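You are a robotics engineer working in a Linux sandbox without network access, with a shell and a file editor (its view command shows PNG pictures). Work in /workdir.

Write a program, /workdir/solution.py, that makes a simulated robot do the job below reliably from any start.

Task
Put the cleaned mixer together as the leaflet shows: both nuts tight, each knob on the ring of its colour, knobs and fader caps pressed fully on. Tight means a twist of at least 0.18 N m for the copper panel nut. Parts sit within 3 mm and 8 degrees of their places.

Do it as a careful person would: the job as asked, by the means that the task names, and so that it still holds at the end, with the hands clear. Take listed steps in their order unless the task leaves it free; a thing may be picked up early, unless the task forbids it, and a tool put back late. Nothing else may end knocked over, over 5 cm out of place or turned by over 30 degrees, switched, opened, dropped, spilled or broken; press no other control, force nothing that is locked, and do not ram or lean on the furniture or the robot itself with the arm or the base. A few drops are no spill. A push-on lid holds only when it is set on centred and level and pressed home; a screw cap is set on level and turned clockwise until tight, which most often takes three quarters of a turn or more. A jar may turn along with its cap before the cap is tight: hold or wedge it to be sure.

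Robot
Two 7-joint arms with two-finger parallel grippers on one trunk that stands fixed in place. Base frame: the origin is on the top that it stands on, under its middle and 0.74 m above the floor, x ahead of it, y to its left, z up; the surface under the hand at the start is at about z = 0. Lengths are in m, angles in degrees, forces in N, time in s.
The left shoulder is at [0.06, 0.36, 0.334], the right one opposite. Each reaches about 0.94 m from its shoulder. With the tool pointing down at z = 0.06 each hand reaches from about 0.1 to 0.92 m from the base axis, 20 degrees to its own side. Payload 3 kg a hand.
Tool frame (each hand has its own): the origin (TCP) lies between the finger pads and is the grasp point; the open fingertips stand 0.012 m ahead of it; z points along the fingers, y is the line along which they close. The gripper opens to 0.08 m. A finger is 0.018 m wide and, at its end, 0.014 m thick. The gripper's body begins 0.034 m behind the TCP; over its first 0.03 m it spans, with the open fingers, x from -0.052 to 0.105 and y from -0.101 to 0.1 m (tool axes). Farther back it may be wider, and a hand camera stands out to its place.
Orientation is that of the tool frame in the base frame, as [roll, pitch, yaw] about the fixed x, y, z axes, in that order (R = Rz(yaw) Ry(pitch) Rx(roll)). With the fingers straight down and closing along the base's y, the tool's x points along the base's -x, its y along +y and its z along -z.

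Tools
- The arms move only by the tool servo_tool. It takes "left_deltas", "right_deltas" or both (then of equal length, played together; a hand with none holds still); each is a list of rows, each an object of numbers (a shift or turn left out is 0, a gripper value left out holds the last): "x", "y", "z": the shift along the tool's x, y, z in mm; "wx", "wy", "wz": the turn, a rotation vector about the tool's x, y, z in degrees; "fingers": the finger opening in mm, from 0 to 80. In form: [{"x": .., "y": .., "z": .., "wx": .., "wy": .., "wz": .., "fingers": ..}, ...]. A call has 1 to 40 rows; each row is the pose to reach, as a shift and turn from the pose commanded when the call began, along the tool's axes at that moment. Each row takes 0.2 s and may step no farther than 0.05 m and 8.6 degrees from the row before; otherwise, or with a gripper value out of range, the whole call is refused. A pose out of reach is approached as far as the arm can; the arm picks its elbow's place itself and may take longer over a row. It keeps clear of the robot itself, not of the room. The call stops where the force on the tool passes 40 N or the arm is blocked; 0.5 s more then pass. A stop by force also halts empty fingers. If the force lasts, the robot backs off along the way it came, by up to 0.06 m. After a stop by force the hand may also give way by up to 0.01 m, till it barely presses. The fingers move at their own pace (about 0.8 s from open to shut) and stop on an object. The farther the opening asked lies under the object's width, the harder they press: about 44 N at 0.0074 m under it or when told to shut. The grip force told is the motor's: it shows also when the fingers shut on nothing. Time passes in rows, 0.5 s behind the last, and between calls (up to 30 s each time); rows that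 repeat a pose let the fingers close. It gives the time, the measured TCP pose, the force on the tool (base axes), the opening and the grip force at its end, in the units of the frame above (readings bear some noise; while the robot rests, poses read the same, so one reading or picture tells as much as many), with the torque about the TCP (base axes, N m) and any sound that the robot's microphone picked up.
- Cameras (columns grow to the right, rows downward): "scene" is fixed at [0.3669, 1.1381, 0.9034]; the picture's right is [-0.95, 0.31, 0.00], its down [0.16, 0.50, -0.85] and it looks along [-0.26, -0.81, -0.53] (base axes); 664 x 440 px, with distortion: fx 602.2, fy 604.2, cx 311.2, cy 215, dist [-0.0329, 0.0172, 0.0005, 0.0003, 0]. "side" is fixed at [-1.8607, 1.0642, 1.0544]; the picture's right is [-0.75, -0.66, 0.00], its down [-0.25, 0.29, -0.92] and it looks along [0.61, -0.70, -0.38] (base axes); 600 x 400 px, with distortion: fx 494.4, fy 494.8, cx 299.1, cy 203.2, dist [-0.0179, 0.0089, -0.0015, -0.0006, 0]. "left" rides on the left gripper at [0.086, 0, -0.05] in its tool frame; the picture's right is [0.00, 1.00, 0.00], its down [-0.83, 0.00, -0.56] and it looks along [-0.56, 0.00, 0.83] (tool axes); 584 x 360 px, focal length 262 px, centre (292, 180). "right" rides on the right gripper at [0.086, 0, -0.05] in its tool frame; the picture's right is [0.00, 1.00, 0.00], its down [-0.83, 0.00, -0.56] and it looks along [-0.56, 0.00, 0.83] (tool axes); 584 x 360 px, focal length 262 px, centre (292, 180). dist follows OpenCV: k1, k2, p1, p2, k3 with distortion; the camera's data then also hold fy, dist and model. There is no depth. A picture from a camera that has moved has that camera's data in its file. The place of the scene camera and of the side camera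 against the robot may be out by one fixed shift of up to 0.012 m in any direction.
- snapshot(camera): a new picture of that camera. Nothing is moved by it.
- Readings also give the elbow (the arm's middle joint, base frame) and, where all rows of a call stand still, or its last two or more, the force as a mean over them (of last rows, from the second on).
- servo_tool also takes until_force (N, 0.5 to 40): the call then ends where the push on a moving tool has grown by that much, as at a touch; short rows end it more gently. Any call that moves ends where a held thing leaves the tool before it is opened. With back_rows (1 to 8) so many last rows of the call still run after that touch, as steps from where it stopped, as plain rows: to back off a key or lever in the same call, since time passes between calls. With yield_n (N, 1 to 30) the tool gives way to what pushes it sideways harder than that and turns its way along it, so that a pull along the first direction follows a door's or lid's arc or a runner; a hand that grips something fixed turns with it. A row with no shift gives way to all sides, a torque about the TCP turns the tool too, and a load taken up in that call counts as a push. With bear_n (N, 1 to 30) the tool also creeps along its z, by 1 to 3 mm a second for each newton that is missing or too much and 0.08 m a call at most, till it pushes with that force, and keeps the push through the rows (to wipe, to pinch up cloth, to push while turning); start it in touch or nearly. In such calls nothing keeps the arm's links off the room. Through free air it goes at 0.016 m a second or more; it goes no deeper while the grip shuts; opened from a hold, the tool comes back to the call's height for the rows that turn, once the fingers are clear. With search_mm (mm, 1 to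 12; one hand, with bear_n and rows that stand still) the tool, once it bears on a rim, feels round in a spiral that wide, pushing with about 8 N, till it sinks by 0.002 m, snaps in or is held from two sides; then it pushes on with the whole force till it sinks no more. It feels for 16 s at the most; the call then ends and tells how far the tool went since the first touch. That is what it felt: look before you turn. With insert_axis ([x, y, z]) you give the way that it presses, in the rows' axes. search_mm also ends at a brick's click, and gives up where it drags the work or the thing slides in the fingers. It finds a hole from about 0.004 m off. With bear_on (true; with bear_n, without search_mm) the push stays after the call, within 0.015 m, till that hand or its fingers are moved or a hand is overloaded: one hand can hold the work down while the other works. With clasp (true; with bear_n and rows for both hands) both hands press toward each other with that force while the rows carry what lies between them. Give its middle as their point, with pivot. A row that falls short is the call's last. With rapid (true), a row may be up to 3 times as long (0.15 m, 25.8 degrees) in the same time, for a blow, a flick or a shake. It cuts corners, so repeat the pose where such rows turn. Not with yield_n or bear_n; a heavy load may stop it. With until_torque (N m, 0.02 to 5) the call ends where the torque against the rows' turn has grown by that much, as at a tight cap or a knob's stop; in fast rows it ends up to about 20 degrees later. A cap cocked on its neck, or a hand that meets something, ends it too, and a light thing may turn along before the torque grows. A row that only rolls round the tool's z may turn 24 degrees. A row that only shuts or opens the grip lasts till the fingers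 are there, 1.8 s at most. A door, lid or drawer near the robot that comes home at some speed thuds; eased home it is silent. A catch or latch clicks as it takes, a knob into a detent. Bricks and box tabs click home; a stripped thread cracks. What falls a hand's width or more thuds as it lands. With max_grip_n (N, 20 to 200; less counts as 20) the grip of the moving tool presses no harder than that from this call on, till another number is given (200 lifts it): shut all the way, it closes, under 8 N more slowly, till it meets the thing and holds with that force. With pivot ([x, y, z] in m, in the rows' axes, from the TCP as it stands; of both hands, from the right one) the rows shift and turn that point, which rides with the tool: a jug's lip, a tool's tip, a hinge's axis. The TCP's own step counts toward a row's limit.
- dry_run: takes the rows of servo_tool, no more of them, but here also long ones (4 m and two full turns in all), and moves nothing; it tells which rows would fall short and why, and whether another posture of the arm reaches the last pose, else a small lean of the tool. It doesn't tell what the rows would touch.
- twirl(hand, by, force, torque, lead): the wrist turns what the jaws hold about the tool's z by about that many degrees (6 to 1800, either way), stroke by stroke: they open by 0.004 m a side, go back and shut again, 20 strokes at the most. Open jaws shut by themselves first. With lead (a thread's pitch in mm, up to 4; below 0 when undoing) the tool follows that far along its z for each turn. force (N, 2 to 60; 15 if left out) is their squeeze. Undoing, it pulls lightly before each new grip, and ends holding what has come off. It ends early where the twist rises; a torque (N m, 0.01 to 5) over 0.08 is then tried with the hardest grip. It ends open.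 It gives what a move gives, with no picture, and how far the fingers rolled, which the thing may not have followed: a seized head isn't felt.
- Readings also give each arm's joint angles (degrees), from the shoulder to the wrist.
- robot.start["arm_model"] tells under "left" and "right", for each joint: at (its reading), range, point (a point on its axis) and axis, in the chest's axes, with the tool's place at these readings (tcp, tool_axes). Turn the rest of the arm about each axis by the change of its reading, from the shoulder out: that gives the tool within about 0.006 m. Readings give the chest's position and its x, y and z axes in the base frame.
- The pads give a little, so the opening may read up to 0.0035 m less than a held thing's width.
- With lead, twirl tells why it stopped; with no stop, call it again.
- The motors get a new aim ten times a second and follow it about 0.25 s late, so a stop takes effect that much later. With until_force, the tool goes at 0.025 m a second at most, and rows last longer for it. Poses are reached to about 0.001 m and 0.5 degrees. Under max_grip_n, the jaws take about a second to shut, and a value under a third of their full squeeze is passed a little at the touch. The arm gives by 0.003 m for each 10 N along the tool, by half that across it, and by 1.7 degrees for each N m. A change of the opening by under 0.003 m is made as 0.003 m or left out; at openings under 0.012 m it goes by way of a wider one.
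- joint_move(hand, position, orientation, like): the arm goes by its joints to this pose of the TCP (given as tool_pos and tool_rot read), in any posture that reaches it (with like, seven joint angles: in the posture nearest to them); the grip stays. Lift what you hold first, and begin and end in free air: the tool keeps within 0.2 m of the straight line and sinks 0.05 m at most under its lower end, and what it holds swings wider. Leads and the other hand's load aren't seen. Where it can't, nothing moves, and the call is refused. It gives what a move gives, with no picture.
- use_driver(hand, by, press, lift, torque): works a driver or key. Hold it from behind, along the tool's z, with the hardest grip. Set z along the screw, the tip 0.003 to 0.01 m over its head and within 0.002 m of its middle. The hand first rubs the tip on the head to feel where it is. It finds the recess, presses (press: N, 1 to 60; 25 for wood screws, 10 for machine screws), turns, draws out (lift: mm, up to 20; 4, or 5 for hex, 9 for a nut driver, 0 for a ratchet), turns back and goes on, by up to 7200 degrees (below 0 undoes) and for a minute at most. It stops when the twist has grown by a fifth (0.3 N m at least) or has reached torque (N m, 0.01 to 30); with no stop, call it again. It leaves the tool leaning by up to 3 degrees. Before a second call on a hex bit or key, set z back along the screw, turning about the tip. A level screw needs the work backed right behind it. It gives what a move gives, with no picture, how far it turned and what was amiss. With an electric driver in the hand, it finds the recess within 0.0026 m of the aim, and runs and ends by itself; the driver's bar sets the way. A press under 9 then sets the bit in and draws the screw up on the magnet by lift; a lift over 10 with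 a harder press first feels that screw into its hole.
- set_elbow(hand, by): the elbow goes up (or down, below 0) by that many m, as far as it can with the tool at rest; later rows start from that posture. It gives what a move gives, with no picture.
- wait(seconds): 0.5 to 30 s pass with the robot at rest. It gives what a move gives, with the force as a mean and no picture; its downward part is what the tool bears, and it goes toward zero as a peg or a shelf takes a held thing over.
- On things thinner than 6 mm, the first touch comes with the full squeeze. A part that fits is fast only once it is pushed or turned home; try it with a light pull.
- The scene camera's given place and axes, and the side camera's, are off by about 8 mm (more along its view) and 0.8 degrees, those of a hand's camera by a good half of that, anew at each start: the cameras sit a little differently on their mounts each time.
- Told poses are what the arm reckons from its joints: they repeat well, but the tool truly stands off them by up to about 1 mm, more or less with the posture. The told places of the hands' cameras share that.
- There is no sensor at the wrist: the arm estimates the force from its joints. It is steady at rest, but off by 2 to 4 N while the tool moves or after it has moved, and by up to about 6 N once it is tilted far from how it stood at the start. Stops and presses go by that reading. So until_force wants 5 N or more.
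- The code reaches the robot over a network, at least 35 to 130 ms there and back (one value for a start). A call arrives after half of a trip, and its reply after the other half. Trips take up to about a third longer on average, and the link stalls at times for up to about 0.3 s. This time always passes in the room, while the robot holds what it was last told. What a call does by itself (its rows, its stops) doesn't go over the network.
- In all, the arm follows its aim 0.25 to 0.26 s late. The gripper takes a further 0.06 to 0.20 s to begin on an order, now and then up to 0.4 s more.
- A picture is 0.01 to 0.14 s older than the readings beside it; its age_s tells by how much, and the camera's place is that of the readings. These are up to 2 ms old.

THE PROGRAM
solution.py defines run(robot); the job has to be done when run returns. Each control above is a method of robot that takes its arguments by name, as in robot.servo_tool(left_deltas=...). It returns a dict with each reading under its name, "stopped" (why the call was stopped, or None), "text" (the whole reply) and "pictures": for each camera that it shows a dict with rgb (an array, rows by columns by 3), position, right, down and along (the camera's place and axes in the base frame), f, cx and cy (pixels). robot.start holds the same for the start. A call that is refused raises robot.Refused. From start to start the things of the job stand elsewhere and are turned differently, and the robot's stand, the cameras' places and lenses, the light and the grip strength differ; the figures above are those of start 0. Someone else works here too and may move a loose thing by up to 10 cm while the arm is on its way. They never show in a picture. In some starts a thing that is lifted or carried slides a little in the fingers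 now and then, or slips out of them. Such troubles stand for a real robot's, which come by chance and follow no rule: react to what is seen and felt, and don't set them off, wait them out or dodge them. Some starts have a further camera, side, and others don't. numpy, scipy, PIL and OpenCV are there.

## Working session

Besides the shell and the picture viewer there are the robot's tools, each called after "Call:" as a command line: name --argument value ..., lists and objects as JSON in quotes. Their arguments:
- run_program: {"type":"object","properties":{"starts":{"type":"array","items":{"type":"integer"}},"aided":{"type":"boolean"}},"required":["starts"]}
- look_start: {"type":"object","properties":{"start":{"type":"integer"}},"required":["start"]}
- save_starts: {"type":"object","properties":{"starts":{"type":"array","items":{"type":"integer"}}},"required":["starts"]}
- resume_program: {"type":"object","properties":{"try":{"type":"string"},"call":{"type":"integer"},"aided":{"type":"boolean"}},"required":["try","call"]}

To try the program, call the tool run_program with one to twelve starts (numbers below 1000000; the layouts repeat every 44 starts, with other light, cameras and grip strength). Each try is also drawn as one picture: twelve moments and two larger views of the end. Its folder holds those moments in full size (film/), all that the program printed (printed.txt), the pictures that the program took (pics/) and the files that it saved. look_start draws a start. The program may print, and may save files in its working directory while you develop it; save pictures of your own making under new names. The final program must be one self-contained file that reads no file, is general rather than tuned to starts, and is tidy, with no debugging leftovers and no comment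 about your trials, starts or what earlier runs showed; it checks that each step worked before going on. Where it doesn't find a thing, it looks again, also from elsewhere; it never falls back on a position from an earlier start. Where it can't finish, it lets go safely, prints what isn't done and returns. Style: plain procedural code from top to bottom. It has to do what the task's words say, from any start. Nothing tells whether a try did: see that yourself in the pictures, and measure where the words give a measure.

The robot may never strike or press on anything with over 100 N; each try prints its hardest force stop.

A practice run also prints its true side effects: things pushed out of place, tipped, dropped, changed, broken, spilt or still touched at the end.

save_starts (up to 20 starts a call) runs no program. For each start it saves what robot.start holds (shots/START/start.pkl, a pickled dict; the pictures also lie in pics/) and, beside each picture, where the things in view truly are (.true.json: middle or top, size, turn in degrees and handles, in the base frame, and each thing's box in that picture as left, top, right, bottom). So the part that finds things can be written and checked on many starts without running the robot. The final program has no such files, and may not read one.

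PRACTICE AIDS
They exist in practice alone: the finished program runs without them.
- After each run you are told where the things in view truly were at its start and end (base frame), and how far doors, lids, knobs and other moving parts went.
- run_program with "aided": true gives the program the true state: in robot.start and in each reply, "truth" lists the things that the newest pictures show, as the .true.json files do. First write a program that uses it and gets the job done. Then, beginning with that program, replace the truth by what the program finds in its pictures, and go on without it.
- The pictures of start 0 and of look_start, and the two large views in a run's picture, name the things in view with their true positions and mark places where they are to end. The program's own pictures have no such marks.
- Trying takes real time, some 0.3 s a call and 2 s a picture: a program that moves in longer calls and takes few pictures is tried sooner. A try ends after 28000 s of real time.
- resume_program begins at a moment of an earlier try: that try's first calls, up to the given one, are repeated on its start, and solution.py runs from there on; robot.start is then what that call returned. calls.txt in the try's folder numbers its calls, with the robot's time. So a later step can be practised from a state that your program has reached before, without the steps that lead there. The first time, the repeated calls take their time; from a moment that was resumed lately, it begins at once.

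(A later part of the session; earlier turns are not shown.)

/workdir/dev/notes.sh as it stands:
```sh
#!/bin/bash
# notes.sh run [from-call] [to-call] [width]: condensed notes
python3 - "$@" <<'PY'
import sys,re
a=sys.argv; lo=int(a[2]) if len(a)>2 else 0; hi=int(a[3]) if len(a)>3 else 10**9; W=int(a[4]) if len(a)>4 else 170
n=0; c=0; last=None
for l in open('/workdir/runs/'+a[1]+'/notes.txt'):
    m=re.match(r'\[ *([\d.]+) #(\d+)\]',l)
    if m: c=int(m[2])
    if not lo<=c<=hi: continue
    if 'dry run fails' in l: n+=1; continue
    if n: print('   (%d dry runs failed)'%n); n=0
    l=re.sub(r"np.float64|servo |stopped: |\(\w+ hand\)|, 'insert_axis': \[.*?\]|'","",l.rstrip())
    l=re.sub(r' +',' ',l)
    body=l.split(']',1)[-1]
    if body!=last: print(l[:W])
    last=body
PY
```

```bash
cd /workdir && cat src/80_handle.py src/85_large.py
```

```text
# ------------------------------------------------------------------ taking hold and letting go

PITCHES = np.array([0, 15, -15, 25, -24, 34, -28, 41, 47, 52])
PITCHED = np.array([downward((0, 0, 0), 0, pitch)[:3, :3] for pitch in PITCHES])
SYMMETRY = {'card': 360, 'panel': 360, 'nut': 5, 'blue': 5, 'white': 5, 'cap': 180}
STROKE = 90     # degrees that a nut is turned at a time


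def tool_at_seat(hand, kind, held, seat):
    options = [seat @ pose(rot=turn('z', angle)) @ inv(held) for angle in range(0, 360, SYMMETRY[kind])]
    wanted = yaw_of(seat) + (STROKE / 2 if kind == 'nut' else 0)
    return min(options, key=lambda T: abs(wrap(lean_and_roll(T)[1] - wanted)) + 0.1 * abs(wrist_at(hand, T) + 45))


def set_down_costs(kind, held):
    """For each pitch of the tool: how far from upright the held part would come to rest, as a cost."""
    turns = PITCHED @ held[:3, :3]
    leaning, quarters = lean(kind, turns), np.round(np.arccos(np.clip(turns[:, 2, 2], -1, 1)) / (np.pi / 2))
    return np.where(leaning < 25, 100 * quarters + 2 * leaning + 0.2 * np.abs(PITCHES), 1000)


def large_grasps(thing):
    """A card is held by its middle pot and the panel by a handle, over its centre of mass."""
    if thing['kind'] == 'card':
        holds = [(abs(pitch) * 2 + yaw / 20, 14, downward((WHITE_X * MM, 0, (15 + abs(pitch) / 8) * MM), yaw, pitch))
                 for yaw in (0, 180) for pitch in (0, 14, -14)]
    else:
        holds = [(yaw / 4 - y / 10, 9, downward((0, y * MM, 24 * MM), yaw)) for yaw in (0, 180) for y in (92.5, -92.5)]
    return [{'cost': cost, 'tool': thing['pose'] @ hold, 'held': inv(hold), 'width': width * MM, 'opening': 0.03,
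             'lift': 0.5 * MM, 'straight': True} for cost, width, hold in holds]


def small_grasps(part):
    """Straight from above, the part can be put on at once; held in any other way, it is first stood up elsewhere."""
    kind, P, grasps = part['kind'], part['pose'], []
    axis = P[:3, np.argmin(np.abs(P[2, :3])) if kind == 'cap' else 2]
    first = np.degrees(np.arctan2(axis[1], axis[0])) if abs(axis[2]) < 0.95 else 0
    for yaw in first + np.arange(0, 360, 15):
        across = turn('z', yaw)[:, 1]
        gripped = squared(kind, P, across)
        skew = gap(P, gripped)[1]
        span, width = (np.ptp(SKIN[kind][:, :3] @ (across @ T[:3, :3])) for T in (P, gripped))
        for pitch in PITCHES if skew < 35 else ():
            middle = downward(P[:3, 3], yaw, pitch) @ pose((0, 0, -7.5 * MM))
            later = set_down_costs(kind, inv(middle) @ gripped)[(PITCHES > -28) & (PITCHES < 52)].min()
            for shift, play in ((0, 11), (0, 6), (4, 9), (-4, 9)):
                T = middle @ pose((shift * MM, 0, 0))
                straight = tilt_of(P) < 5 and skew < 5 and pitch == 0 and shift == 0
                cost = 4 * (11 - play) + (0.5 * width / MM if straight else 100 + later + 0.3 * abs(pitch) + 1.5 * skew + 3 * abs(shift))
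                grasps.append({'cost': cost, 'tool': T, 'held': inv(T) @ gripped, 'width': width - MM, 'opening': span + play * MM,
                               'lift': P[2, 3] - 1.5 * MM - apply(T, FINGER)[:, 2].min(), 'straight': straight})
    return grasps


def effort(hand, T):
    """The cost of taking that hand to T."""
    busy = gap(tool(hand), park_pose(hand))[0] > 0.08
    return 50 * strain(hand, T) + (0 if busy else 8) + 0.08 * abs(wrist_at(hand, T) - wrist_at(hand, tool(hand))) + \
        0.1 * gap(tool(hand), T)[1] * (norm((tool(hand) - T)[:2, 3]) < 0.04)


def first_feasible(robot, options, thing, seat=None):
    """The cheapest option that has room and that the arm can follow. An option may be lifted a little for room."""
    heights, failed = relief(2 * MM, [thing]), thing.setdefault('failed', [])
    ranked = [(option['cost'] + effort(hand, option['tool']), hand, option) for option in options if option['cost'] < 1000 for hand in option.get('hands', HANDS)]
    tries = 0
    for _, hand, option in sorted(ranked, key=lambda r: r[0]):
        points = hull(option['opening'])
        lift = max(0, 2 * MM - clearance(hand, option['tool'], points, heights))
        stops = [raised(option['tool'], lift)]
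        if lift > option['lift'] or any(h == hand and np.less(gap(T, stops[0]), (0.015, 8)).all() for h, T in failed):
            continue
        if seat is not None and option['straight']:
            stops.append(tool_at_seat(hand, thing['kind'], option['held'], seat))
            if clearance(hand, stops[1], points, heights) < 0 and thing['kind'] in ('card', 'panel'):
                continue
        if max(strain(hand, T) for T in stops) >= 1:
            continue
        if can_follow(robot, hand, stops):
            return dict(option, hand=hand, tool=stops[0], held=inv(stops[0]) @ option['tool'] @ option['held'])
        failed.append((hand, stops[0]))
        tries += 1
        if tries > 30:
            break
    return None


def pick_up(robot, thing, seat):
    """Takes hold of the thing. Gives the grasp, or else why not: 'blocked', 'gone' or 'missed'."""
    looked = None
    for _ in range(6):
        grasp = first_feasible(robot, (small_grasps if thing['kind'] in SKIN else large_grasps)(thing), thing, seat)
        if grasp is None:
            note('no grasp for', thing['kind'], show(thing['pose']))
            return 'blocked'
        hand, T = grasp['hand'], grasp['tool']
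        note('grasp', thing['kind'], hand, describe(T), 'straight' if grasp['straight'] else 'move', 'cost %d' % grasp['cost'], 'open %.0f' % (grasp['opening'] / MM))
        if looked != hand or norm((tool(hand) - T)[:2, 3]) > 0.03 or gap(tool(hand), T)[1] > 32:
            if travel(robot, hand, raised(T, 0.06), fingers=0.06):
                thing['failed'].append((hand, T))
                rise(robot, hand, 0.03)
            elif inspect(robot, hand, thing):
                looked = hand
            else:
                return 'gone'
            continue
        move(robot, {hand: raised(T, tool(hand)[2, 3] - T[2, 3])}, 0.02, grasp['opening'])
        if lower(robot, hand, T, 0.005) < 3 * MM and norm((tool(hand) - T)[:2, 3]) < 3 * MM:
            actual = inv(tool(hand)) @ T @ grasp['held']
            actual[1, 3] = grasp['held'][1, 3]
            grip(robot, hand, 0)
            note('gripped %.1f for %.1f' % (opening(hand) / MM, grasp['width'] / MM), NOW[hand + '_gripper_force'], 'off', (tool(hand) - T)[:3, 3] / MM)
            if abs(opening(hand) - grasp['width']) < (2.5 if grasp['straight'] else 8) * MM:
                return dict(grasp, held=actual)
            grip(robot, hand, grasp['opening'])
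        else:
            thing['failed'].append((hand, T))
        rise(robot, hand, 0.06)
        looked = None
    return 'missed'


def carry(robot, grasp, thing, goal):
    """Takes the held thing to above the tool's goal; tells whether it got there."""
    for _ in range(2):
        stop = travel(robot, grasp['hand'], goal, thing, grasp['held'])
        if not stop or not still_held(robot, grasp):
            break
        rise(robot, grasp['hand'], 0.02)
    return not stop and still_held(robot, grasp)


def still_held(robot, grasp):
    if abs(opening(grasp['hand']) - grasp['width']) > 2.5 * MM:
        NOW.update(robot.wait(seconds=0.5))
    return holding(grasp['hand'])


def let_go(robot, grasp, play=9 * MM):
    hand = grasp['hand']
    grip(robot, hand, opening(hand) + play, max_grip_n=200)
    rise(robot, hand, 0.045)


def free_places(part, room, radius):
    """Places on the board near the part, with that much room round them and that far from the arms' columns."""
    free = cv2.distanceTransform(np.uint8(relief(without=[part]) < BOARD_Z + 3 * MM), cv2.DIST_L2, 3) * MM
    places = apply(SCENE['board'], lattice((-165, 45), (-360, 360), (0, 0), 30))
    column = np.min([norm(from_shoulder(hand, places.T).T) for hand in HANDS], 0)
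    costs = 100 * norm(places - part['pose'][:3, 3]) + 1500 * (np.maximum(room - ground(free, places), 0) + np.maximum(radius - column, 0))
    return [(costs[k], places[k]) for k in np.argsort(costs)[:8]]


def set_down(robot, grasp, part):
    """Puts a small part down where there is room, as near to upright as the hand can turn it."""
    hand, held, kind, options = grasp['hand'], grasp['held'], part['kind'], []
    rise(robot, hand, 0.04)
    for pitch, cost in zip(PITCHES, set_down_costs(kind, held)):
        for place_cost, place in free_places(part, *((0.13, 0.33) if cost > 90 or abs(pitch) > 30 else (0.06, 0.3))) if cost < 1000 else ():
            for yaw in range(-180, 180, 30):
                T = downward((0, 0, 0), yaw, pitch)
                offset = np.r_[(T @ held)[:2, 3], apply(T @ held, BODY[kind][0])[:, 2].min()]
                options.append({'cost': cost + 0.3 * place_cost, 'tool': pose(np.r_[place[:2], BOARD_Z] - offset) @ T, 'held': held,
                                'opening': opening(hand) + 0.014, 'lift': 5 * MM, 'hands': [hand]})
    part['failed'] = []
    for _ in range(3):
        option = holding(hand) and first_feasible(robot, options, part)
        if option:
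            note('set down', kind, describe(option['tool']), 'cost %d' % option['cost'])
            if carry(robot, grasp, part, raised(option['tool'], 0.03)):
                lower(robot, hand, option['tool'], 0.003, 0.5 * MM)
                break
            part['failed'].append((hand, option['tool']))
    else:
        put_under(robot, grasp, part)
    part.update(pose=squared(kind, tool(hand) @ held, UP), views=[], failed=[], sure=1)
    arrived = holding(hand)
    let_go(robot, grasp, 0.014)
    return arrived


def put_under(robot, grasp, thing):
    """Lowers a held thing straight down till it rests on something."""
    hand = grasp['hand']
    if holding(hand):
        T = tool(hand)
        lower(robot, hand, raised(T, -apply(T, hull(opening(hand), thing['kind'], grasp['held']))[:, 2].min()), 0.003)


# ------------------------------------------------------------------ cards and panel

def check_hold(robot, grasp, thing):
    """Measures how a card or the panel hangs in the fingers; tells whether it was seen."""
    hand, model = grasp['hand'], MODEL[thing['kind']]
    view, expected = look(robot, hand), tool(hand) @ grasp['held']
    T, share = fit([view], model, expected, (3, 3, 3, 5, 5, 3), (8, 5, 3, 2))
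    if share < 0.8:
        starts = [tool(hand) @ pose((x, 0, z), turn('y', angle)) @ grasp['held']
                  for x in (-4 * MM, 4 * MM) for z in (0, 5 * MM) for angle in (0, -8, 8, -16, 16)]
        starts += [tool(hand) @ pose(rot=turn('x', angle)) @ grasp['held'] for angle in (-5, 5, -10, 10)]
        T, share = max([(T, share)] + [fit([view], model, S, (5, 3, 5, 5, 8, 3), (10, 8, 5, 3, 2)) for S in starts], key=lambda r: r[1])
    note('in hand', six_of(inv(expected) @ T) * [1000, 1000, 1000, 57.3, 57.3, 57.3], round(share, 2), check(thing['kind'], T))
    if share > 0.45:
        grasp['held'] = inv(tool(hand)) @ T
    return share > 0.45


def hover(robot, grasp, thing, seat):
    """Brings the held card or panel level and square, just over its seat, until a last look finds it so."""
    hand = grasp['hand']
    for _ in range(4):
        if not still_held(robot, grasp) or not check_hold(robot, grasp, thing):
            return False
        goal = raised(seat, 0.025) @ inv(grasp['held'])
        if tilt_of(goal @ pose(rot=DOWN)) > 28:
            return False
        if np.less(gap(tool(hand), goal), (2.5 * MM, 1)).all():
            return not settle(robot, hand, goal)
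        move(robot, {hand: raised(goal, max(0, tool(hand)[2, 3] - goal[2, 3]))}, 0.01)
        lower(robot, hand, goal, 0.005)
    return False


def lower_into(robot, grasp, thing, seat):
    """Takes the held card or panel to its seat and lets it down onto it; tells whether it is down."""
    hand = grasp['hand']
    for shift in ((0, 0), (0, 0), (1, 1), (-1, -1), (1, -1), (-1, 1)):
        move(robot, {hand: raised(tool(hand), 0.035)}, 0.008)
        if not still_held(robot, grasp):
            return False
        check_hold(robot, grasp, thing)
        aim = seat @ pose((*np.multiply(shift, 0.8 * MM), 0))
        if not carry(robot, grasp, thing, raised(aim, 0.025) @ inv(grasp['held'])) or not hover(robot, grasp, thing, aim):
            return False
        goal = aim @ inv(grasp['held'])
        lower(robot, hand, raised(goal, 0.017), 0.004)
        height = lower(robot, hand, goal, MM, 3 * MM)
        note('down to %.1f' % (height / MM))
        if height < 2.5 * MM or not holding(hand):
            return still_held(robot, grasp)
    return False


def give_back(robot, grasp, thing):
    """Lays the panel on its strips again, or a card where it was taken from; if it has slipped, notes where."""
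    hand = grasp['hand']
    if holding(hand):
        rise(robot, hand, 0.03)
        check_hold(robot, grasp, thing)
        place = SCENE['rest'] if thing['kind'] == 'panel' else squared('cap', thing['pose'], UP)
        if place[2, 3] < PANEL_Z + 0.003 and carry(robot, grasp, thing, raised(place, 0.03) @ inv(grasp['held'])):
            check_hold(robot, grasp, thing)
            goal = place @ inv(grasp['held'])
            move(robot, {hand: raised(goal, tool(hand)[2, 3] - goal[2, 3])}, 0.01)
            lower(robot, hand, goal, 0.002, 3 * MM)
        else:
            put_under(robot, grasp, thing)
    T = tool(hand) @ grasp['held']
    thing['pose'] = raised(T, min(0, ground(relief(without=[thing]), T[:3, 3]) + 0.002 - T[2, 3]))
    let_go(robot, grasp, 0.016)


def is_seated(robot, hand, thing, seat):
    """Looks whether the card or panel lies in its seat, and notes its pose."""
    model = MODEL[thing['kind']]
    for distance, pitch in ((0.17 if thing['kind'] == 'card' else 0.21, 20), (0.2, 30)):
        T, share = fit([view_of(robot, hand, seat[:3, 3], distance, 0, pitch)], model, seat, (10, 10, 5, 5, 5, 5))
        worst = norm(apply(T, model['edges'][:, :3]) - apply(seat, model['edges'][:, :3])).max()
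        note('seated?', thing['kind'], show(T), 'seat', show(seat), round(share, 2), 'worst %.1f' % (worst / MM), check(thing['kind'], T))
        thing['pose'] = T if share > 0.6 else seat
        if share > 0.6 and worst < 3.5 * MM:
            return True
    return False


def fit_card(robot, place):
    near = apply(SCENE['board'], (0, -0.3, 0))
    for _ in range(8):
        if not SCENE['cards'] and not find_cards(robot, near):
            return False
        card = min(SCENE['cards'], key=lambda c: c.get('trouble', 0) + gap(c['pose'], SCENE['case'])[0])
        grasp = pick_up(robot, card, seat_on(SCENE['case'], 'card', place))
        if isinstance(grasp, dict):
            hand = grasp['hand']
            seat = seat_on(MEASURED[hand], 'card', place)
            if lower_into(robot, grasp, card, seat):
                let_go(robot, grasp, 0.016)
                if is_seated(robot, hand, card, seat):
                    note_fitted(card, place)
                    return True
            else:
                give_back(robot, grasp, card)
            check_cards(robot, hand)
        near = card['pose'][:3, 3]
        card.update(trouble=card.get('trouble', 0) + (grasp == 'blocked'), failed=[])
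        if grasp != 'blocked':
            forget(card)
            find_cards(robot, near, len(SCENE['cards']) + 1)
    return False


def check_cards(robot, hand):
    """After a mishap: measures the case again, and counts a card that has left its pins as loose."""
    before = MEASURED[hand]
    measure_case(robot, hand)
    MEASURED[OTHER[hand]] = MEASURED[hand] @ inv(before) @ MEASURED[OTHER[hand]]
    for card in SCENE['fitted']:
        if not is_seated(robot, hand, card, seat_on(MEASURED[hand], 'card', card['place'])):
            forget(card)
            SCENE['cards'].append(card)


def fit_cards(robot):
    for _ in range(7):
        empty = [(0, y) for y in reversed(CHANNELS) if not is_fitted('card', (0, y))]
        if not empty or not fit_card(robot, empty[0]):
            return not empty
    return False


def fit_panel(robot):
    """Seats the panel. If it won't go on, it is laid aside again while the cards are checked."""
    panel = SCENE['panel']
    for _ in range(8):
        aside = gap(panel['pose'], SCENE['case'])[0] > 0.2
        grasp = pick_up(robot, panel, seat_on(SCENE['case'], 'panel', (0, 0)))
        if isinstance(grasp, dict):
            hand = grasp['hand']
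            seat = seat_on(MEASURED[hand], 'panel', (0, 0))
            if aside and lower_into(robot, grasp, panel, seat):
                let_go(robot, grasp, 0.02)
                if is_seated(robot, hand, panel, seat):
                    note_fitted(panel, (0, 0))
                    return True
            else:
                give_back(robot, grasp, panel)
        panel['failed'] = []
        if not find_panel(robot, hand_for(panel['pose'][:3, 3] + (0, 0.1, 0))):
            return False
        if isinstance(grasp, dict) and gap(panel['pose'], SCENE['case'])[0] > 0.2:
            check_cards(robot, hand)
            if not fit_cards(robot):
                return False
    return False
```

```bash
cd /workdir && cat src/90_small.py src/99_run.py dev/dbg.py
```

```text
# ------------------------------------------------------------------ nuts, knobs and caps

TIGHT = 0.2         # N m
NUT_GRIP = 32       # N; at this squeeze the fingers slip round a nut before they overtighten it
NUT_OPENING = 31 * MM
ON_TOP = {'nut': 10 * MM, 'blue': 7.5 * MM, 'white': 7.5 * MM, 'cap': 5 * MM}       # a part that rests higher has not gone on
PROBES = sorted(((1.5 * (x + y % 2 / 2) * MM, 1.3 * y * MM, 0) for x in range(-2, 3) for y in range(-2, 3)),
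                key=lambda p: np.hypot(0.8 * p[0], p[1]) - 0.01 * p[0])[:19]                      # spots to try, in the tool's frame
DOUBTS = []         # what is on, but not surely tight or home


def check_small_hold(view, grasp, part):
    """Corrects how high a small part sits in the fingers; tells whether it is still about where it was gripped."""
    expected = view['tool'] @ grasp['held']
    T, share = fit([view], MARK[part['kind']], expected, (0.3, 0.3, 3, 0.1, 0.1, 0.1))
    sunk = (expected - T)[2, 3]
    LOG[-1].update(held=grasp['held'], kind=part['kind'])
    note('in hand', part['kind'], (T - expected)[:3, 3] / MM, round(share, 2), check(part['kind'], T))
    if share < 0.4 or not -2 * MM < sunk < 3.5 * MM:
        return False
    grasp['held'] = inv(view['tool']) @ T
    return True


def aim_small(robot, grasp, part, place):
    """Takes the held part over its place and looks at both; gives the tool's pose for the part home, or None."""
    hand, kind = grasp['hand'], part['kind']
    if not carry(robot, grasp, part, raised(tool_at_seat(hand, kind, grasp['held'], seat_on(SCENE['case'], kind, place)), 0.03)):
        return None
    view = look(robot, hand)
    held = apply(inv(SCENE['case']), (tool(hand) @ grasp['held'])[:3, 3]) + np.outer((-0.6, 0.6), SIZE[kind])
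    case, share = fit([view], mixer_model([held]), SCENE['case'], (8, 8, 2, 0.3, 0.3, 3), (12, 8, 5, 3, 2))
    note('mixer', show(case), round(share, 2))
    grasp['mixer lost'] = share < 0.6
    if grasp['mixer lost'] or not check_small_hold(view, grasp, part):
        return None
    note_case(case)
    return tool_at_seat(hand, kind, grasp['held'], pose(seat_on(case, kind, place)[:3, 3], SCENE['case'][:3, :3]))


def twist(robot, hand, degrees, rows, **options):
    """Turns the tool clockwise; tells whether the torque stopped it."""
    reply = servo(robot, {hand: [{'wz': angle} for angle in np.linspace(0, degrees, rows + 1)[1:].tolist()]}, **options)
    return 'torque' in (reply['stopped'] or '')


def thread_takes(robot, hand):
    """Gives the nut its first stroke and tells, by a light pull, whether the thread has taken."""
    move(robot, {hand: raised(tool(hand), -MM)}, MM)
    twist(robot, hand, STROKE, 8)
    start = tool(hand)
    move(robot, {hand: raised(start, 7 * MM)}, MM, until_force=7)
    note('pulled up %.1f' % ((tool(hand) - start)[2, 3] / MM))
    return (tool(hand) - start)[2, 3] < 4 * MM and holding(hand)


def bring_on(robot, grasp, part, place):
    """Lowers the held part onto its stud, shaft or lever, and tries round the spot while it lands on top.
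    Gives the tool's pose for the part home, or None."""
    hand, kind = grasp['hand'], part['kind']
    for probes in (PROBES[:7], PROBES[:1] + PROBES[7:]):
        goal = aim_small(robot, grasp, part, place)
        if goal is None:
            return None
        settle(robot, hand, raised(goal, tool(hand)[2, 3] - goal[2, 3]))
        lower(robot, hand, raised(goal, 0.016), 0.004)
        for k, probe in enumerate(probes):
            aim = goal @ pose(probe)
            if k:
                clear = max(tool(hand)[2, 3] - goal[2, 3], ON_TOP[kind] + 2 * MM) + 2.5 * MM
                move(robot, {hand: [raised(tool(hand), goal[2, 3] + clear - tool(hand)[2, 3]), raised(aim, clear)]}, 0.01)
            height = lower(robot, hand, aim, MM, 4 * MM)
            note('rests at %.1f' % (height / MM), np.array(probe[:2]) / MM)
            if not holding(hand):
                return None
            if height < ON_TOP[kind] and (kind != 'nut' or thread_takes(robot, hand)):
                return aim
    return None


def is_on(views, kind, place):
    """Whether the views show the top of a part of the kind at that place of the mixer."""
    seat = seat_on(SCENE['case'], kind, place)
    fits = [fit([view], MARK[kind], seat, (2, 2, 0.5, 0.1, 0.1, 2), (4, 3, 2)) for view in views]
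    note('  on?', kind, place, [(round(share, 2), round(gap(T, seat)[0] / MM, 1)) for T, share in fits])
    return any(share > 0.5 and gap(T, seat)[0] < 3 * MM for T, share in fits)


def view_mixer(robot, hand):
    """Two views of the closed mixer, from which its pose is brought up to date."""
    views = [view_of(robot, hand, apply(SCENE['case'], (0.03, 0, 0.03)), 0.18, 0, pitch) for pitch in (30, 12)]
    case, share = fit(views, mixer_model(), SCENE['case'], (8, 8, 1, 0.3, 0.3, 3))
    note('mixer', show(case), round(share, 2))
    if share > 0.6:
        note_case(case)
    return views


def snapped(since):
    return any('snap' in sound for sound in HEARD[since:])


def press_home(robot, grasp, part, place):
    """Puts a knob or cap on and presses till it snaps, if need be with the fingertips on its top."""
    hand, kind, since = grasp['hand'], part['kind'], len(HEARD)
    goal = bring_on(robot, grasp, part, place)
    if goal is None:
        return False
    for force in (20, 28, 30):
        if not snapped(since):
            servo(robot, {hand: [{}] * 5}, bear_n=force)
    note('pressed to %.1f' % ((tool(hand)[2, 3] - goal[2, 3]) / MM), HEARD[since:])
    let_go(robot, grasp)
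    top = downward((goal @ grasp['held'])[:3, 3] + (0, 0, SIZE[kind][2] / 2 + 0.012), yaw_of(SCENE['case']))
    for force in (28, 34):
        if not snapped(since):
            move(robot, {hand: raised(top, 0.02)}, 0.02, 0)
            grip(robot, hand, 0)
            lower(robot, hand, top, 0.002, 3 * MM)
            move(robot, {hand: raised(top, -0.014)}, MM, until_force=force)
            note('fingertip press', HEARD[since:])
            rise(robot, hand, 0.04)
    if not snapped(since):
        if not is_on(view_mixer(robot, hand), kind, place):
            return False
        DOUBTS.append(f'the {NAMES[kind]} at {place} mm was not heard to snap home')
    return True


def is_tight(robot, hand):
    """Takes the nut anew, arriving clockwise so that the wrist's friction is settled, and tries its torque."""
    servo(robot, {hand: [{'wz': angle} for angle in (-20, -40, -60, -55, -50)] + [{'wz': -50, 'fingers': 0}] * 3})
    tight = holding(hand) and twist(robot, hand, 50, 20, until_torque=TIGHT)
    grip(robot, hand, NUT_OPENING)
    return tight


def screw_on(robot, grasp, nut, place):
    """Puts a nut on its stud, runs it down the thread of about six turns and goes on till it is tight."""
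    hand = grasp['hand']
    goal = bring_on(robot, grasp, nut, place)
    if goal is None:
        return False
    home = downward((goal @ grasp['held'])[:3, 3] + (0, 0, 7.5 * MM), yaw_of(SCENE['case']) - STROKE / 2)
    angles = np.linspace(0, -STROKE, 5).tolist()
    stroke = [{'wz': a} for a in angles[1:]] + [{'wz': a, 'fingers': 0} for a in angles[::-1]] + [{'fingers': NUT_OPENING / MM}]
    grip(robot, hand, NUT_OPENING)
    for k in range(14):
        settle(robot, hand, raised(home, max(0, 5 - k) * MM))
        servo(robot, {hand: stroke * (4 if k < 6 else 2)}, max_grip_n=NUT_GRIP)
        if k >= 6 and is_tight(robot, hand):
            note('tight at round', k)
            break
    else:
        DOUBTS.append(f'the nut at {place} mm was not felt to be tight')
    let_go(robot, grasp, 4 * MM)
    return True


def clear_round(robot, part):
    """Takes away the nearest neighbour of a part that the hand cannot get at."""
    for other in sorted(SCENE['loose'], key=lambda p: gap(p['pose'], part['pose'])[0])[1:4]:
        grasp = gap(other['pose'], part['pose'])[0] < 0.11 and pick_up(robot, other, None)
        if isinstance(grasp, dict):
            set_down(robot, grasp, other)
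            return


def ease(part):
    column = min(norm(from_shoulder(hand, part['pose'][:3, 3])) for hand in HANDS)
    return part.get('trouble', 0) + 3 * (part['sure'] < 0.45) + tilt_of(part['pose']) / 360 - column


def fit_small(robot, kind, place):
    """Fits a loose part of the kind. One that lies or hangs awkwardly is first stood up on the board."""
    near = SCENE['case'][:3, 3] - (0.17, 0, 0)
    for _ in range(14):
        if not loose(kind) and not find_part(robot, kind, near):
            return False
        part = min(loose(kind), key=ease)
        TAG[0] = kind
        grasp = pick_up(robot, part, seat_on(SCENE['case'], kind, place))
        near = part['pose'][:3, 3]
        if isinstance(grasp, dict):
            hand = grasp['hand']
            if grasp['straight'] and (screw_on if kind == 'nut' else press_home)(robot, grasp, part, place):
                note_fitted(part, place)
                return True
            standing = holding(hand) and set_down(robot, grasp, part)
            near = tool(hand)[:3, 3]
            if grasp.get('mixer lost'):
                find_mixer(robot, hand)
            if standing:
                continue
        if grasp in ('blocked', 'missed'):
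            part.update(trouble=part.get('trouble', 0) + 1, failed=[])
            if all(other.get('trouble') for other in loose(kind)):
                clear_round(robot, part)
        else:
            note('lost', kind, 'near', near)
            forget(part)
            look_round(robot, kind, near)
    return False


# ------------------------------------------------------------------ the job

SMALL_STEPS = [('nut', stud) for stud in STUDS] + \
              [(kind, (x, y)) for kind, x in (('blue', BLUE_X), ('white', WHITE_X), ('cap', LEVER_X)) for y in CHANNELS]
NAMES = {'nut': 'nut', 'blue': 'blue knob', 'white': 'white knob', 'cap': 'fader cap'}


def prepare(robot):
    """Finds the large things and calibrates both cameras; tells whether that worked."""
    views = find_layout(robot)
    if views is None or not all(calibrate(robot, hand) and measure_case(robot, hand) for hand in HANDS):
        return False
    if gap(SCENE['board'], SCENE['case'])[0] < 0.015:
        SCENE['board'] = SCENE['case']
    SCENE['leaflet'] = leaflet_in(views, SCENE['board'])
    for view in views:
        add_cards(view)
    return True


def fit_small_parts(robot):
    """Fits the nuts, knobs and caps, looks them over and fits again what has come off; gives what is not on."""
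    TAG[0] = 'survey'
    if not SCENE['loose']: # dev
        survey(robot)
    for _ in range(2):
        for kind, place in SMALL_STEPS:
            if not is_fitted(kind, place): checkpoint('step%d' % SMALL_STEPS.index((kind, place)))
            if not is_fitted(kind, place) and not fit_small(robot, kind, place):
                return [step for step in SMALL_STEPS if not is_fitted(*step)]
        checkpoint('final')
        TAG[0] = 'final'
        views = view_mixer(robot, 'left')
        missing = [(kind, place) for kind, place in SMALL_STEPS if not is_on(views, kind, place)]
        if not missing:
            break
        SCENE['fitted'] = [thing for thing in SCENE['fitted'] if (thing['kind'], thing['place']) not in missing]
        SCENE['loose'] = []
    return missing


def assemble(robot):
    """Does the leaflet's steps in their order; gives a list of what is not done."""
    if not MEASURED and not prepare(robot):
        return ['the case and the panel were not found, so nothing is fitted']
    checkpoint('cards')
    if not fit_cards(robot):
        return ['not all cards are in, so the panel, nuts, knobs and caps are off']
    checkpoint('panel')
    if not is_fitted('panel', (0, 0)) and not fit_panel(robot):
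        return ['the panel is not seated, so the nuts, knobs and caps are off']
    checkpoint('survey')
    return [f'the {NAMES[kind]} at {place} mm is not on' for kind, place in fit_small_parts(robot)]


def withdraw(robot):
    """Sets down whatever a hand still holds and takes both hands away from the work."""
    for hand in HANDS:
        if holding(hand):
            lower(robot, hand, raised(tool(hand), 0.013 - tool(hand)[2, 3]), 0.003)
            let_go(robot, {'hand': hand}, 0.014)
    for hand in HANDS:
        if 'case' in SCENE:
            park(robot, hand)


def run(robot):
    NOW.update(robot.start)
    MOUNT.update(left=np.eye(4), right=np.eye(4))
    for state in (SCENE, MEASURED, HEARD, DOUBTS):
        state.clear()
    SCENE.update(cards=[], loose=[], fitted=[])
    robot = begin(robot)
    try:
        undone = assemble(robot)
    except Exception as error:
        note(traceback.format_exc())
        undone = [f'the work broke off with {len(SCENE["fitted"])} of 15 parts fitted: {error!r}']
    withdraw(robot)
    print('Not done: ' + '; '.join(undone + DOUBTS) if undone + DOUBTS else 'The mixer is put together.')
    note('END', undone, DOUBTS)
    dump()
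import pickle, time, base64, zlib, traceback
np.set_printoptions(precision=2, suppress=True, linewidth=200)
LOG = []
OUT = []
DBG = {'calls': 0, 'truth': None}
class Proxy:
    def __init__(self, robot):
        self._r = robot; self.start = robot.start; self.Refused = robot.Refused
    def __getattr__(self, name):
        f = getattr(self._r, name)
        def g(**kw):
            DBG['calls'] += 1
            try:
                r = f(**kw)
            except self.Refused as e:
                note('  REFUSED', name, str(e)[:300]); raise
            if r.get('truth'): DBG['truth'] = r['truth']
            if name not in ('snapshot', 'servo_tool', 'dry_run'):
                NOW.update(r); h = kw.get('hand', 'left')
                note('  ' + name, {k: (np.round(v, 3).tolist() if k in ('position', 'orientation', 'like') else v) for k, v in kw.items() if k not in ('orientation', 'like')}, 'stopped:', r['stopped'], 'pos', np.array(r[h + '_tool_pos']) * 1000, 'F', r[h + '_ft_force'], 'M', r[h + '_moment'], 'w', r[h + '_gripper_width'], 'q', r[h + '_joint angles'], extra_text(r))
            return r
        return g
def begin(robot):
    OUT[:] = [open('notes.txt', 'w')]
    DBG['truth'] = DBG['truth0'] = robot.start.get('truth')
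    if robot.start.get('clock', 0) > 1 and STATE: restore(STATE)
    return Proxy(robot)
TAG = ['']
def note(*a):
    if OUT:
        print('[%6.1f #%d]' % (NOW.get('clock', 0), DBG['calls']), *a, file=OUT[0], flush=True)
    else:
        print(*a)
def extra_text(reply):
    return ' | '.join([l for l in reply['text'].split('\n') if l.split(':')[0] not in KNOWN and 'joints allow' not in l and 'stops so far' not in l and 'mean force' not in l and l != reply['stopped']])[:500]
def trace(rows, options, reply):
    if reply['stopped'] or set(options) - {'until_force', 'max_grip_n'} or DBG.get('verbose') or list(rows.values())[0][-1].get('wz', 0) > 30 and 'x' not in list(rows.values())[0][-1]:
        h = list(rows)[0]
        note('  servo', list(rows), len(rows[h]), options, 'stopped:', short(reply['stopped']), 'pos', np.array(reply[h + '_tool_pos']) * 1000, 'F', reply[h + '_ft_force'], 'M', reply[h + '_moment'], 'w', reply[h + '_gripper_width'], reply[h + '_gripper_force'])
    if extra_text(reply): note('   text:', extra_text(reply))
KNOWN = {'head pan, tilt', 'clock', 'chest position', 'chest axes', 'truth'} | {h + k for h in ('left', 'right') for k in ('_tool_pos', '_tool_rot', '_ft_force', '_moment', '_gripper_width', '_gripper_force', '_joint angles', '_elbow')}
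def record(view, pic):
    d = {k: v for k, v in view.items() if k not in ('rgb', 'light')}
    d.update(jpg=cv2.imencode('.jpg', np.asarray(pic['rgb'])[..., ::-1], [cv2.IMWRITE_JPEG_QUALITY, 97, cv2.IMWRITE_JPEG_SAMPLING_FACTOR, cv2.IMWRITE_JPEG_SAMPLING_FACTOR_444])[1], tag=TAG[0], clock=NOW.get('clock'), mount=MOUNT.get(view['hand']), truth=DBG['truth'], q=NOW[view['hand'] + '_joint angles'], call=DBG['calls'])
    view['id'] = d['id'] = len(LOG)
    LOG.append(d)
def dump(**extra):
    pickle.dump(dict(views=LOG[:40], mount=dict(MOUNT), scene=slim(), measured=MEASURED, **extra), open('log.pkl', 'wb'))
    for k in range(40, len(LOG), 40): pickle.dump(LOG[k:k + 40], open('log_%03d.pkl' % k, 'wb'))
def checkpoint(name):
    if any(abs(DBG['calls'] - c) < 1 for c in DBG.setdefault('cps', [])) and name in ('cards', 'panel'): return
    DBG['cps'].append(DBG['calls'])
    note('CHECKPOINT', name)
    pickle.dump(dict(mount=dict(MOUNT), scene=slim(), measured=MEASURED, calls=DBG['calls'], now={k: v for k, v in NOW.items() if k not in ('pictures', 'text')}, truth0=DBG['truth0']), open('cp_%s.pkl' % name, 'wb'))
def restore(blob):
    d = pickle.loads(zlib.decompress(base64.b64decode(blob)))
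    MOUNT.update(d['mount']); SCENE.update(d['scene']); MEASURED.update(d.get('measured', {})); DBG['calls'] = d['calls']; DBG['truth0'] = d['truth0']
    for k, v in d['now'].items(): NOW.setdefault(k, v)
    upgrade()
def upgrade():
    if 'board' not in SCENE and 'case' in SCENE:
        SCENE['board'] = SCENE['case']
        for h in HANDS:
            if (h, 'case') in MEASURED: MEASURED[h] = MEASURED[h, 'case']
        for c, y in zip([t for t in SCENE['fitted'] if t['kind'] == 'card'], (55, 0, -55)): c['place'] = (0, y)
        if gap(SCENE['panel']['pose'], SCENE['case'])[0] < 0.04: note_fitted(SCENE['panel'], (0, 0))
def show(T):
    return '(%.1f %.1f %.1f | yaw %.1f tilt %.1f)' % (*(T[:3, 3] * 1000), yaw_of(T), tilt_of(T))
def truth_near(name, xyz):
    ts = [t for t in DBG['truth'] or [] if name in t['name']]
    if not ts: return None
    t = min(ts, key=lambda t: norm(np.array(t['centre']) - xyz))
    return t['centre'], t['yaw'], t['tilt']
def load(run):
    D = pickle.load(open(run + '/log.pkl', 'rb'))
    for f in sorted(glob.glob(run + '/log_*.pkl')): D['views'] += pickle.load(open(f, 'rb'))
    MOUNT.update(D['mount']); SCENE.clear(); SCENE.update(D.get('scene', {})); MEASURED.update(D.get('measured', {})); upgrade()
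    for v in D['views']:
        if 'jpg' in v: v['raw'] = cv2.imdecode(v['jpg'], 1)[..., ::-1].copy()
        v.update(develop(v['raw']))
    return D
def short(s):
    return s and s.split('; the commanded')[0].replace('the force on the tool changed by as much as was asked', 'touch').replace('stopped in ', '')

def slim():
    return {k: [dict(t, views=[]) if t.get('views') else t for t in v] if isinstance(v, list) else v for k, v in SCENE.items()}
def describe(T):
    ln, roll = lean_and_roll(T)
    return '(%.0f %.0f %.1f yaw %.0f pitch %.0f)' % (*(T[:3, 3] * 1000), roll, np.degrees(ln @ turn('z', roll)[:, 1]))
TRUE_NAME = {'nut': 'panel nut', 'blue': 'blue knob', 'white': 'white knob', 'cap': 'fader cap', 'card': 'card', 'panel': 'mixer panel'}
def check(kind, T):
    c = apply(T, {'card': (0, 0, 0.0175), 'panel': (0, 0, 0.0135)}.get(kind, (0, 0, 0)))
    t = truth_near(TRUE_NAME[kind], c)
    return '' if t is None else 'TRUE-est %s tilt %d/%d%s' % (np.round((np.array(t[0]) - c) * 1000, 1), t[2], tilt_of(T), ' dyaw %.0f' % wrap(t[1] + 90 - yaw_of(T), 180) if kind in ('card', 'panel', 'cap') else '')
```

```bash
cd /workdir && dev/notes.sh 018_start10 0 100 220; echo ------; dev/notes.sh 018_start8 265 400 200 | head -90
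```

```text
[ 3.0 #4] layout (406.0 -101.0 30.0 | yaw -180.0 tilt 0.0) 0.8798940777778625 (405.0 159.2 27.1 | yaw -0.9 tilt 0.4)
[ 3.0 #4] case (405.8 -101.4 28.9 | yaw -0.9 tilt 0.0) leaflet (546.2 -71.5 0.0 | yaw -0.9 tilt 0.0)
[ 24.9 #15] calibration left [2.55 2.31 2.34] [-0.54 -0.32 -0.08] [(0.1), (0.13), (0.08), (0.1)]
[ 31.7 #19] measured left (406.3 -117.9 25.5 | yaw -1.0 tilt 0.1) 0.44
[ 33.6 #21] mixer found (415.2 -100.4 29.5 | yaw -0.9 tilt 0.0) 1.0
[ 37.2 #25] measured left (415.8 -99.7 29.2 | yaw -0.9 tilt 0.1) 0.76
[ 38.9 #27] mixer found (415.2 -100.4 29.5 | yaw -0.9 tilt 0.0) 1.0
[ 42.9 #31] measured left (415.3 -99.7 29.5 | yaw -0.8 tilt 0.0) 0.67
[ 44.9 #33] mixer found (415.4 -100.2 29.6 | yaw -0.9 tilt 0.0) 1.0
[ 52.4 #36] END [the case and the panel were not found, so nothing is fitted] []
------
[ 583.1 #265] mixer (416.4 0.3 30.5 | yaw -1.0 tilt 0.2) 0.99
[ 583.1 #265] in hand blue [-0.05 -0.35 -0.03] 1.0 TRUE-est [0.3 0.5 0.4] tilt 0/0
[ 592.0 #269] [right] 21 {until_force: 7} row 19 : touch pos [453.2 -54.8 73.6] F [-0.2, -0.8, 2.9] M [-0.01, -0.03, -0.08] w 0.0155 28.6
[ 592.0 #269] rests at 0.9 [0. 0.]
[ 593.7 #270] [right] 5 {bear_n: 20} None pos [453.4 -54.6 72.3] F [-6.0, -5.6, 19.3] M [-0.06, 0.12, -0.04] w 0.0155 28.1
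[ 593.7 #270] text: heard: snap
[ 593.7 #270] pressed to -0.4 [heard: snap]
[ 596.9 #272] CHECKPOINT step3
[ 603.6 #275] grasp blue left (261 -230 28.5 yaw -90 pitch 0) straight cost 8 open 28
[ 612.2 #278] face 0 1.0 [ 0.01 -0.57] tilt was 0
[ 612.2 #278] agreement 1
[ 612.2 #278] inspect blue (261.1 -230.5 21.0 | yaw 0.0 tilt 0.0) TRUE-est [-0.1 -0.5 -0. ] tilt 0/0
[ 612.2 #279] grasp blue left (261 -230 28.5 yaw -90 pitch 0) straight cost 8 open 28
[ 620.9 #282] gripped 15.5 for 15.7 28.2 off [-0.05 -0.22 -0.21]
[ 625.9 #285] mixer (416.7 0.5 30.6 | yaw -1.1 tilt 0.2) 0.97
[ 625.9 #285] in hand blue [0.02 0.04 0.42] 1.0 TRUE-est [0.7 0.2 0.1] tilt 0/0
[ 634.3 #289] [left] 22 {until_force: 7} row 19 : touch pos [455.3 -0.9 73.8] F [-0.5, 0.2, -0.3] M [0.07, -0.17, -0.11] w 0.0155 28.2
[ 634.3 #289] rests at 1.3 [0. 0.]
[ 636.0 #290] [left] 5 {bear_n: 20} None pos [455.4 -1.4 72.2] F [-5.6, 4.1, 20.4] M [0.08, -0.08, 0.02] w 0.0151 28.1
[ 636.0 #290] text: heard: snap
[ 636.0 #290] pressed to -0.3 [heard: snap]
[ 639.3 #292] CHECKPOINT step4
[ 702.8 #320] found nut (498.4 -486.5 11.4 | yaw 3.5 tilt 60.1) 0.47
[ 702.8 #320] rejected nut (529.5 -151.5 11.7 | yaw 96.3 tilt 90.0) 0.21
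[ 714.9 #326] rejected nut (531.0 314.6 11.8 | yaw 107.2 tilt 90.0) 0.27
[ 725.9 #332] rejected nut (499.7 -499.6 11.8 | yaw -118.1 tilt 90.0) 0.28
[ 732.4 #334] END [the blue knob at (38, 55) mm is not on, the white knob at (3, -55) mm is not on, the white knob at (3, 0) mm is not on, the white knob at (3, 55) mm is not on, the fader cap at (-40
```

```bash
cd /workdir && cat dev/lib.py; grep -n "CHECKPOINT" runs/018_start2/notes.txt | tail -4; grep -n "CHECKPOINT" runs/018_start15/notes.txt; grep -n "CHECKPOINT" runs/018_start14/notes.txt
```

```text
import glob
for _f in sorted(glob.glob('/workdir/src/*.py')) + ['/workdir/dev/dbg.py']:
    exec(compile(open(_f).read(), _f, 'exec'))
def save(f, im): cv2.imwrite(f, np.ascontiguousarray(np.clip(im, 0, 255).astype(np.uint8)[..., ::-1]))
def tile(ims, cols):
    H = max(i.shape[0] for i in ims); W = max(i.shape[1] for i in ims)
    M = np.zeros(((len(ims) + cols - 1) // cols * H, cols * W, 3), np.uint8)
    for k, i in enumerate(ims): M[k // cols * H:k // cols * H + i.shape[0], k % cols * W:k % cols * W + i.shape[1]] = np.clip(i, 0, 255)
    return M
def overlay(view, model, T, sc=2, finder=None):
    im = cv2.resize(np.clip(view['rgb'], 0, 255).astype(np.uint8), None, fx=sc, fy=sc, interpolation=cv2.INTER_CUBIC)
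    hits = (finder or find_edges)(view, model, T, 2)
    if len(hits[0]):
        r = misses(view, hits, T)
        for p, ok, e in zip(project(view, apply(T, hits[0])), hits[3], r):
            cv2.circle(im, tuple(np.round((p + 0.5) * sc - 0.5).astype(int).tolist()), 1, (255, 255, 0) if ok and abs(e) < 1 else (255, 0, 255), -1)
    return im
def old_views(run, tag, hand):
    out = []
    for l in pickle.load(open(run + '/log.pkl', 'rb')):
        if l['tag'] == tag and l['h'] == hand:
            pic = l['pic']
            axes = Rotation.from_matrix(np.array([pic['right'], pic['down'], pic['along']]).T).as_matrix()
            out.append({'hand': hand, 'rgb': cv2.GaussianBlur(np.asarray(pic['rgb'], np.float32), (0, 0), 0.6), 'told': pose(pic['position'], axes), 'f': pic['f'], 'centre': np.array([pic['cx'], pic['cy']]) - 0.5, 'tool': pose(l['pos'], turn('xyz', l['rot'])), 'opening': l['w']})
    return out
178:[ 713.8 #339] CHECKPOINT step7
193:[ 743.1 #357] CHECKPOINT step8
207:[ 783.3 #376] CHECKPOINT step9
239:[ 858.6 #424] CHECKPOINT step10
9:[  63.4 #35] CHECKPOINT cards
42:[ 168.2 #112] CHECKPOINT panel
53:[ 199.3 #135] CHECKPOINT survey
67:[ 228.6 #149] CHECKPOINT step0
85:[ 391.2 #198] CHECKPOINT step1
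190:[ 682.4 #364] CHECKPOINT step2
228:[ 730.8 #405] CHECKPOINT step3
305:[ 826.8 #491] CHECKPOINT step4
380:[ 921.0 #576] CHECKPOINT step5
420:[ 979.3 #621] CHECKPOINT step6
459:[1027.9 #663] CHECKPOINT step7
561:[1143.8 #782] CHECKPOINT step8
639:[1245.5 #874] CHECKPOINT step9
731:[1365.8 #981] CHECKPOINT step10
870:[1555.6 #1144] CHECKPOINT final
9:[  65.8 #35] CHECKPOINT cards
41:[ 172.4 #109] CHECKPOINT panel
52:[ 208.9 #134] CHECKPOINT survey
67:[ 233.2 #146] CHECKPOINT step0
114:[ 442.4 #222] CHECKPOINT step1
148:[ 596.9 #282] CHECKPOINT step2
163:[ 627.2 #300] CHECKPOINT step3
177:[ 657.3 #318] CHECKPOINT step4
292:[ 940.7 #487] CHECKPOINT step5
306:[ 970.1 #504] CHECKPOINT step6
320:[ 998.6 #521] CHECKPOINT step7
334:[1027.4 #538] CHECKPOINT step8
366:[1125.4 #588] CHECKPOINT step9
379:[1157.9 #606] CHECKPOINT step10
392:[1187.2 #623] CHECKPOINT final
```

```bash
cd /workdir && dev/notes.sh 018_start8 130 160 200 | head -30; echo -----; dev/notes.sh 018_start2 376 600 200 | head -80
```

```text
[ 222.9 #132] [left] 22 {until_force: 7} row 21 : touch pos [415.1 93.1 78.4] F [-0.8, 0.7, -3.4] M [0.2, -0.22, -0.01] w 0.009 27.9
[ 222.9 #132] down to 0.8
[ 227.8 #136] seated? panel (415.2 0.9 54.5 | yaw -0.1 tilt 0.3) seat (415.0 0.5 54.0 | yaw 0.0 tilt 0.1) 0.89 worst 1.0 TRUE-est [-0.1 0.1 -0. ] tilt 0/0 dyaw 0
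[ 227.8 #136] CHECKPOINT survey
[ 252.6 #148] found blue (288.1 253.4 21.0 | yaw -36.2 tilt 0.0) 0.88
[ 252.6 #148] found cap (193.2 -260.1 7.5 | yaw 116.2 tilt 0.0) 0.82
[ 252.6 #148] found blue (261.1 -230.0 21.0 | yaw 4.4 tilt 0.0) 0.82
[ 252.6 #148] found white (302.7 347.6 21.0 | yaw 10.2 tilt 0.0) 0.81
[ 252.6 #148] found nut (166.6 245.2 7.0 | yaw -6.7 tilt 0.0) 0.8
[ 252.6 #148] found cap (246.0 -153.2 19.5 | yaw 76.2 tilt 0.0) 0.8
[ 252.6 #148] found cap (292.9 -173.0 19.5 | yaw 29.2 tilt 0.0) 0.77
[ 252.6 #148] found nut (233.9 71.8 19.0 | yaw -51.5 tilt 0.0) 0.74
[ 252.6 #148] found cap (169.9 -25.7 11.0 | yaw 42.7 tilt 90.0) 0.73
[ 252.6 #148] rejected blue (169.6 -25.5 9.0 | yaw 3.5 tilt 180.0) 0.7
[ 252.6 #148] found white (240.2 -337.8 21.0 | yaw 16.9 tilt 0.0) 0.68
[ 252.6 #148] found white (186.7 31.2 9.0 | yaw 8.7 tilt 0.0) 0.56
[ 252.6 #148] CHECKPOINT step0
[ 252.6 #149] grasp nut right (234 72 26.5 yaw 75 pitch 0) straight cost 11 open 35
[ 274.2 #151] face 0 0.91 [ 0.14 -0.11] tilt was 0
[ 274.2 #151] face 180 0.5 [-0.16 0.02] tilt was 0
[ 274.2 #151] agreement 1
[ 274.2 #151] inspect nut (234.2 71.4 19.0 | yaw 0.0 tilt 0.0) TRUE-est [-0.2 -0.4 -0. ] tilt 0/0
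[ 274.2 #152] grasp nut right (234 71 26.5 yaw 75 pitch 0) straight cost 11 open 35
[ 282.2 #155] gripped 22.7 for 22.6 27.8 off [-0.02 -0.65 -0.01]
[ 286.6 #158] mixer (415.0 1.0 30.4 | yaw 0.0 tilt 0.2) 0.95
[ 286.6 #158] in hand nut [-0.07 -0.05 -0.32] 1.0 TRUE-est [-0.1 -0.2 0.3] tilt 0/0
-----
[ 783.3 #376] CHECKPOINT step9
[ 783.3 #377] grasp cap left (190 -116 17.6 yaw -6 pitch -28) move cost 147 open 25
[ 787.0 #379] agreement 0.65
[ 787.0 #379] inspect cap (193.1 -116.1 11.0 | yaw -146.6 tilt 90.0) TRUE-est [-0.1 0.1 0. ] tilt 90/90 dyaw -41
[ 787.0 #380] grasp cap left (190 -116 20.4 yaw -10 pitch -28) move cost 147 open 25
[ 793.3 #382] [left] 13 {until_force: 7} row 11 : the arm was blocked (arm near the robots body) pos [ 190.2 -114.9 31.9] F [-0.1, 0.2, 1.6] M [0.02, 0.01, -0.08] w 0.0245 0.0
[ 794.2 #383] [left] 4 {until_force: 7} row 2 : the arm was blocked (arm near the robots body) pos [ 190.1 -115. 30.7] F [0.7, 0.4, 1.0] M [0.04, -0.07, 0.0] w 0.0245 0.0
[ 798.9 #386] text: left hand out of reach, approached as far as the arm can: row 4 (row 4: joint 1 at its end (1 is at the shoulder); short by 0.01 m and 1.0 degrees)
[ 799.7 #387] text: left hand out of reach, approached as far as the arm can: row 1 (row 1: joint 1 at its end (1 is at the shoulder); short by 0.02 m and 0.0 degrees)
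   (1 dry runs failed)
[ 802.9 #393] grasp cap left (190 -115 23.1 yaw -25 pitch -24) move cost 177 open 28
[ 805.1 #395] agreement 0.83
[ 805.1 #395] inspect cap (193.1 -116.0 11.0 | yaw 3.2 tilt 90.0) TRUE-est [-0.1 -0. 0. ] tilt 90/90 dyaw -11
[ 805.1 #396] grasp cap left (190 -115 22.5 yaw -24 pitch -28) move cost 170 open 28
[ 813.5 #399] gripped 13.5 for 13.0 31.5 off [-0.36 0.03 0.92]
[ 814.7 #401] set down cap (359 -245 28.5 yaw -150 pitch 52) cost 37
[ 827.7 #407] grasp cap left (369 -240 31.9 yaw -150 pitch 0) straight cost 6 open 25
[ 831.0 #409] agreement 0.88
[ 831.0 #409] inspect cap (367.4 -241.2 19.5 | yaw 29.1 tilt 0.0) TRUE-est [-0.4 0.2 0.5] tilt 0/0 dyaw 1
[ 831.0 #410] grasp cap left (367 -241 27.0 yaw -151 pitch 0) straight cost 6 open 25
[ 838.5 #413] gripped 13.5 for 13.0 32.8 off [-0.32 0.01 -0.6 ]
[ 845.5 #417] mixer (415.9 -0.3 30.3 | yaw -1.1 tilt 0.1) 0.97
[ 845.5 #417] in hand cap [-0.01 0. -0.34] 1.0 TRUE-est [-0.7 0. 0.4] tilt 0/0 dyaw 0
[ 854.0 #421] [left] 22 {until_force: 7} row 21 : touch pos [375.9 -0.3 72.2] F [0.0, 0.7, 3.7] M [-0.01, -0.02, -0.05] w 0.0135 31.8
[ 854.0 #421] rests at 0.6 [0. 0.]
[ 855.6 #422] [left] 5 {bear_n: 20} None pos [376.2 -0.2 70.7] F [-2.8, 4.7, 20.8] M [0.12, 0.14, -0.01] w 0.0135 32.0
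[ 855.6 #422] text: heard: snap
[ 855.6 #422] pressed to -0.9 [heard: snap]
[ 858.6 #424] CHECKPOINT step10
   (6 dry runs failed)
[ 858.6 #430] no grasp for cap (182.2 -329.8 7.5 | yaw 89.1 tilt 180.0)
   (6 dry runs failed)
   (6 dry runs failed)
   (6 dry runs failed)
   (6 dry runs failed)
   (6 dry runs failed)
   (6 dry runs failed)
   (6 dry runs failed)
   (6 dry runs failed)
   (6 dry runs failed)
   (6 dry runs failed)
   (6 dry runs failed)
   (6 dry runs failed)
   (6 dry runs failed)
[ 893.3 #511] END [the fader cap at (-40, 55) mm is not on] []
```

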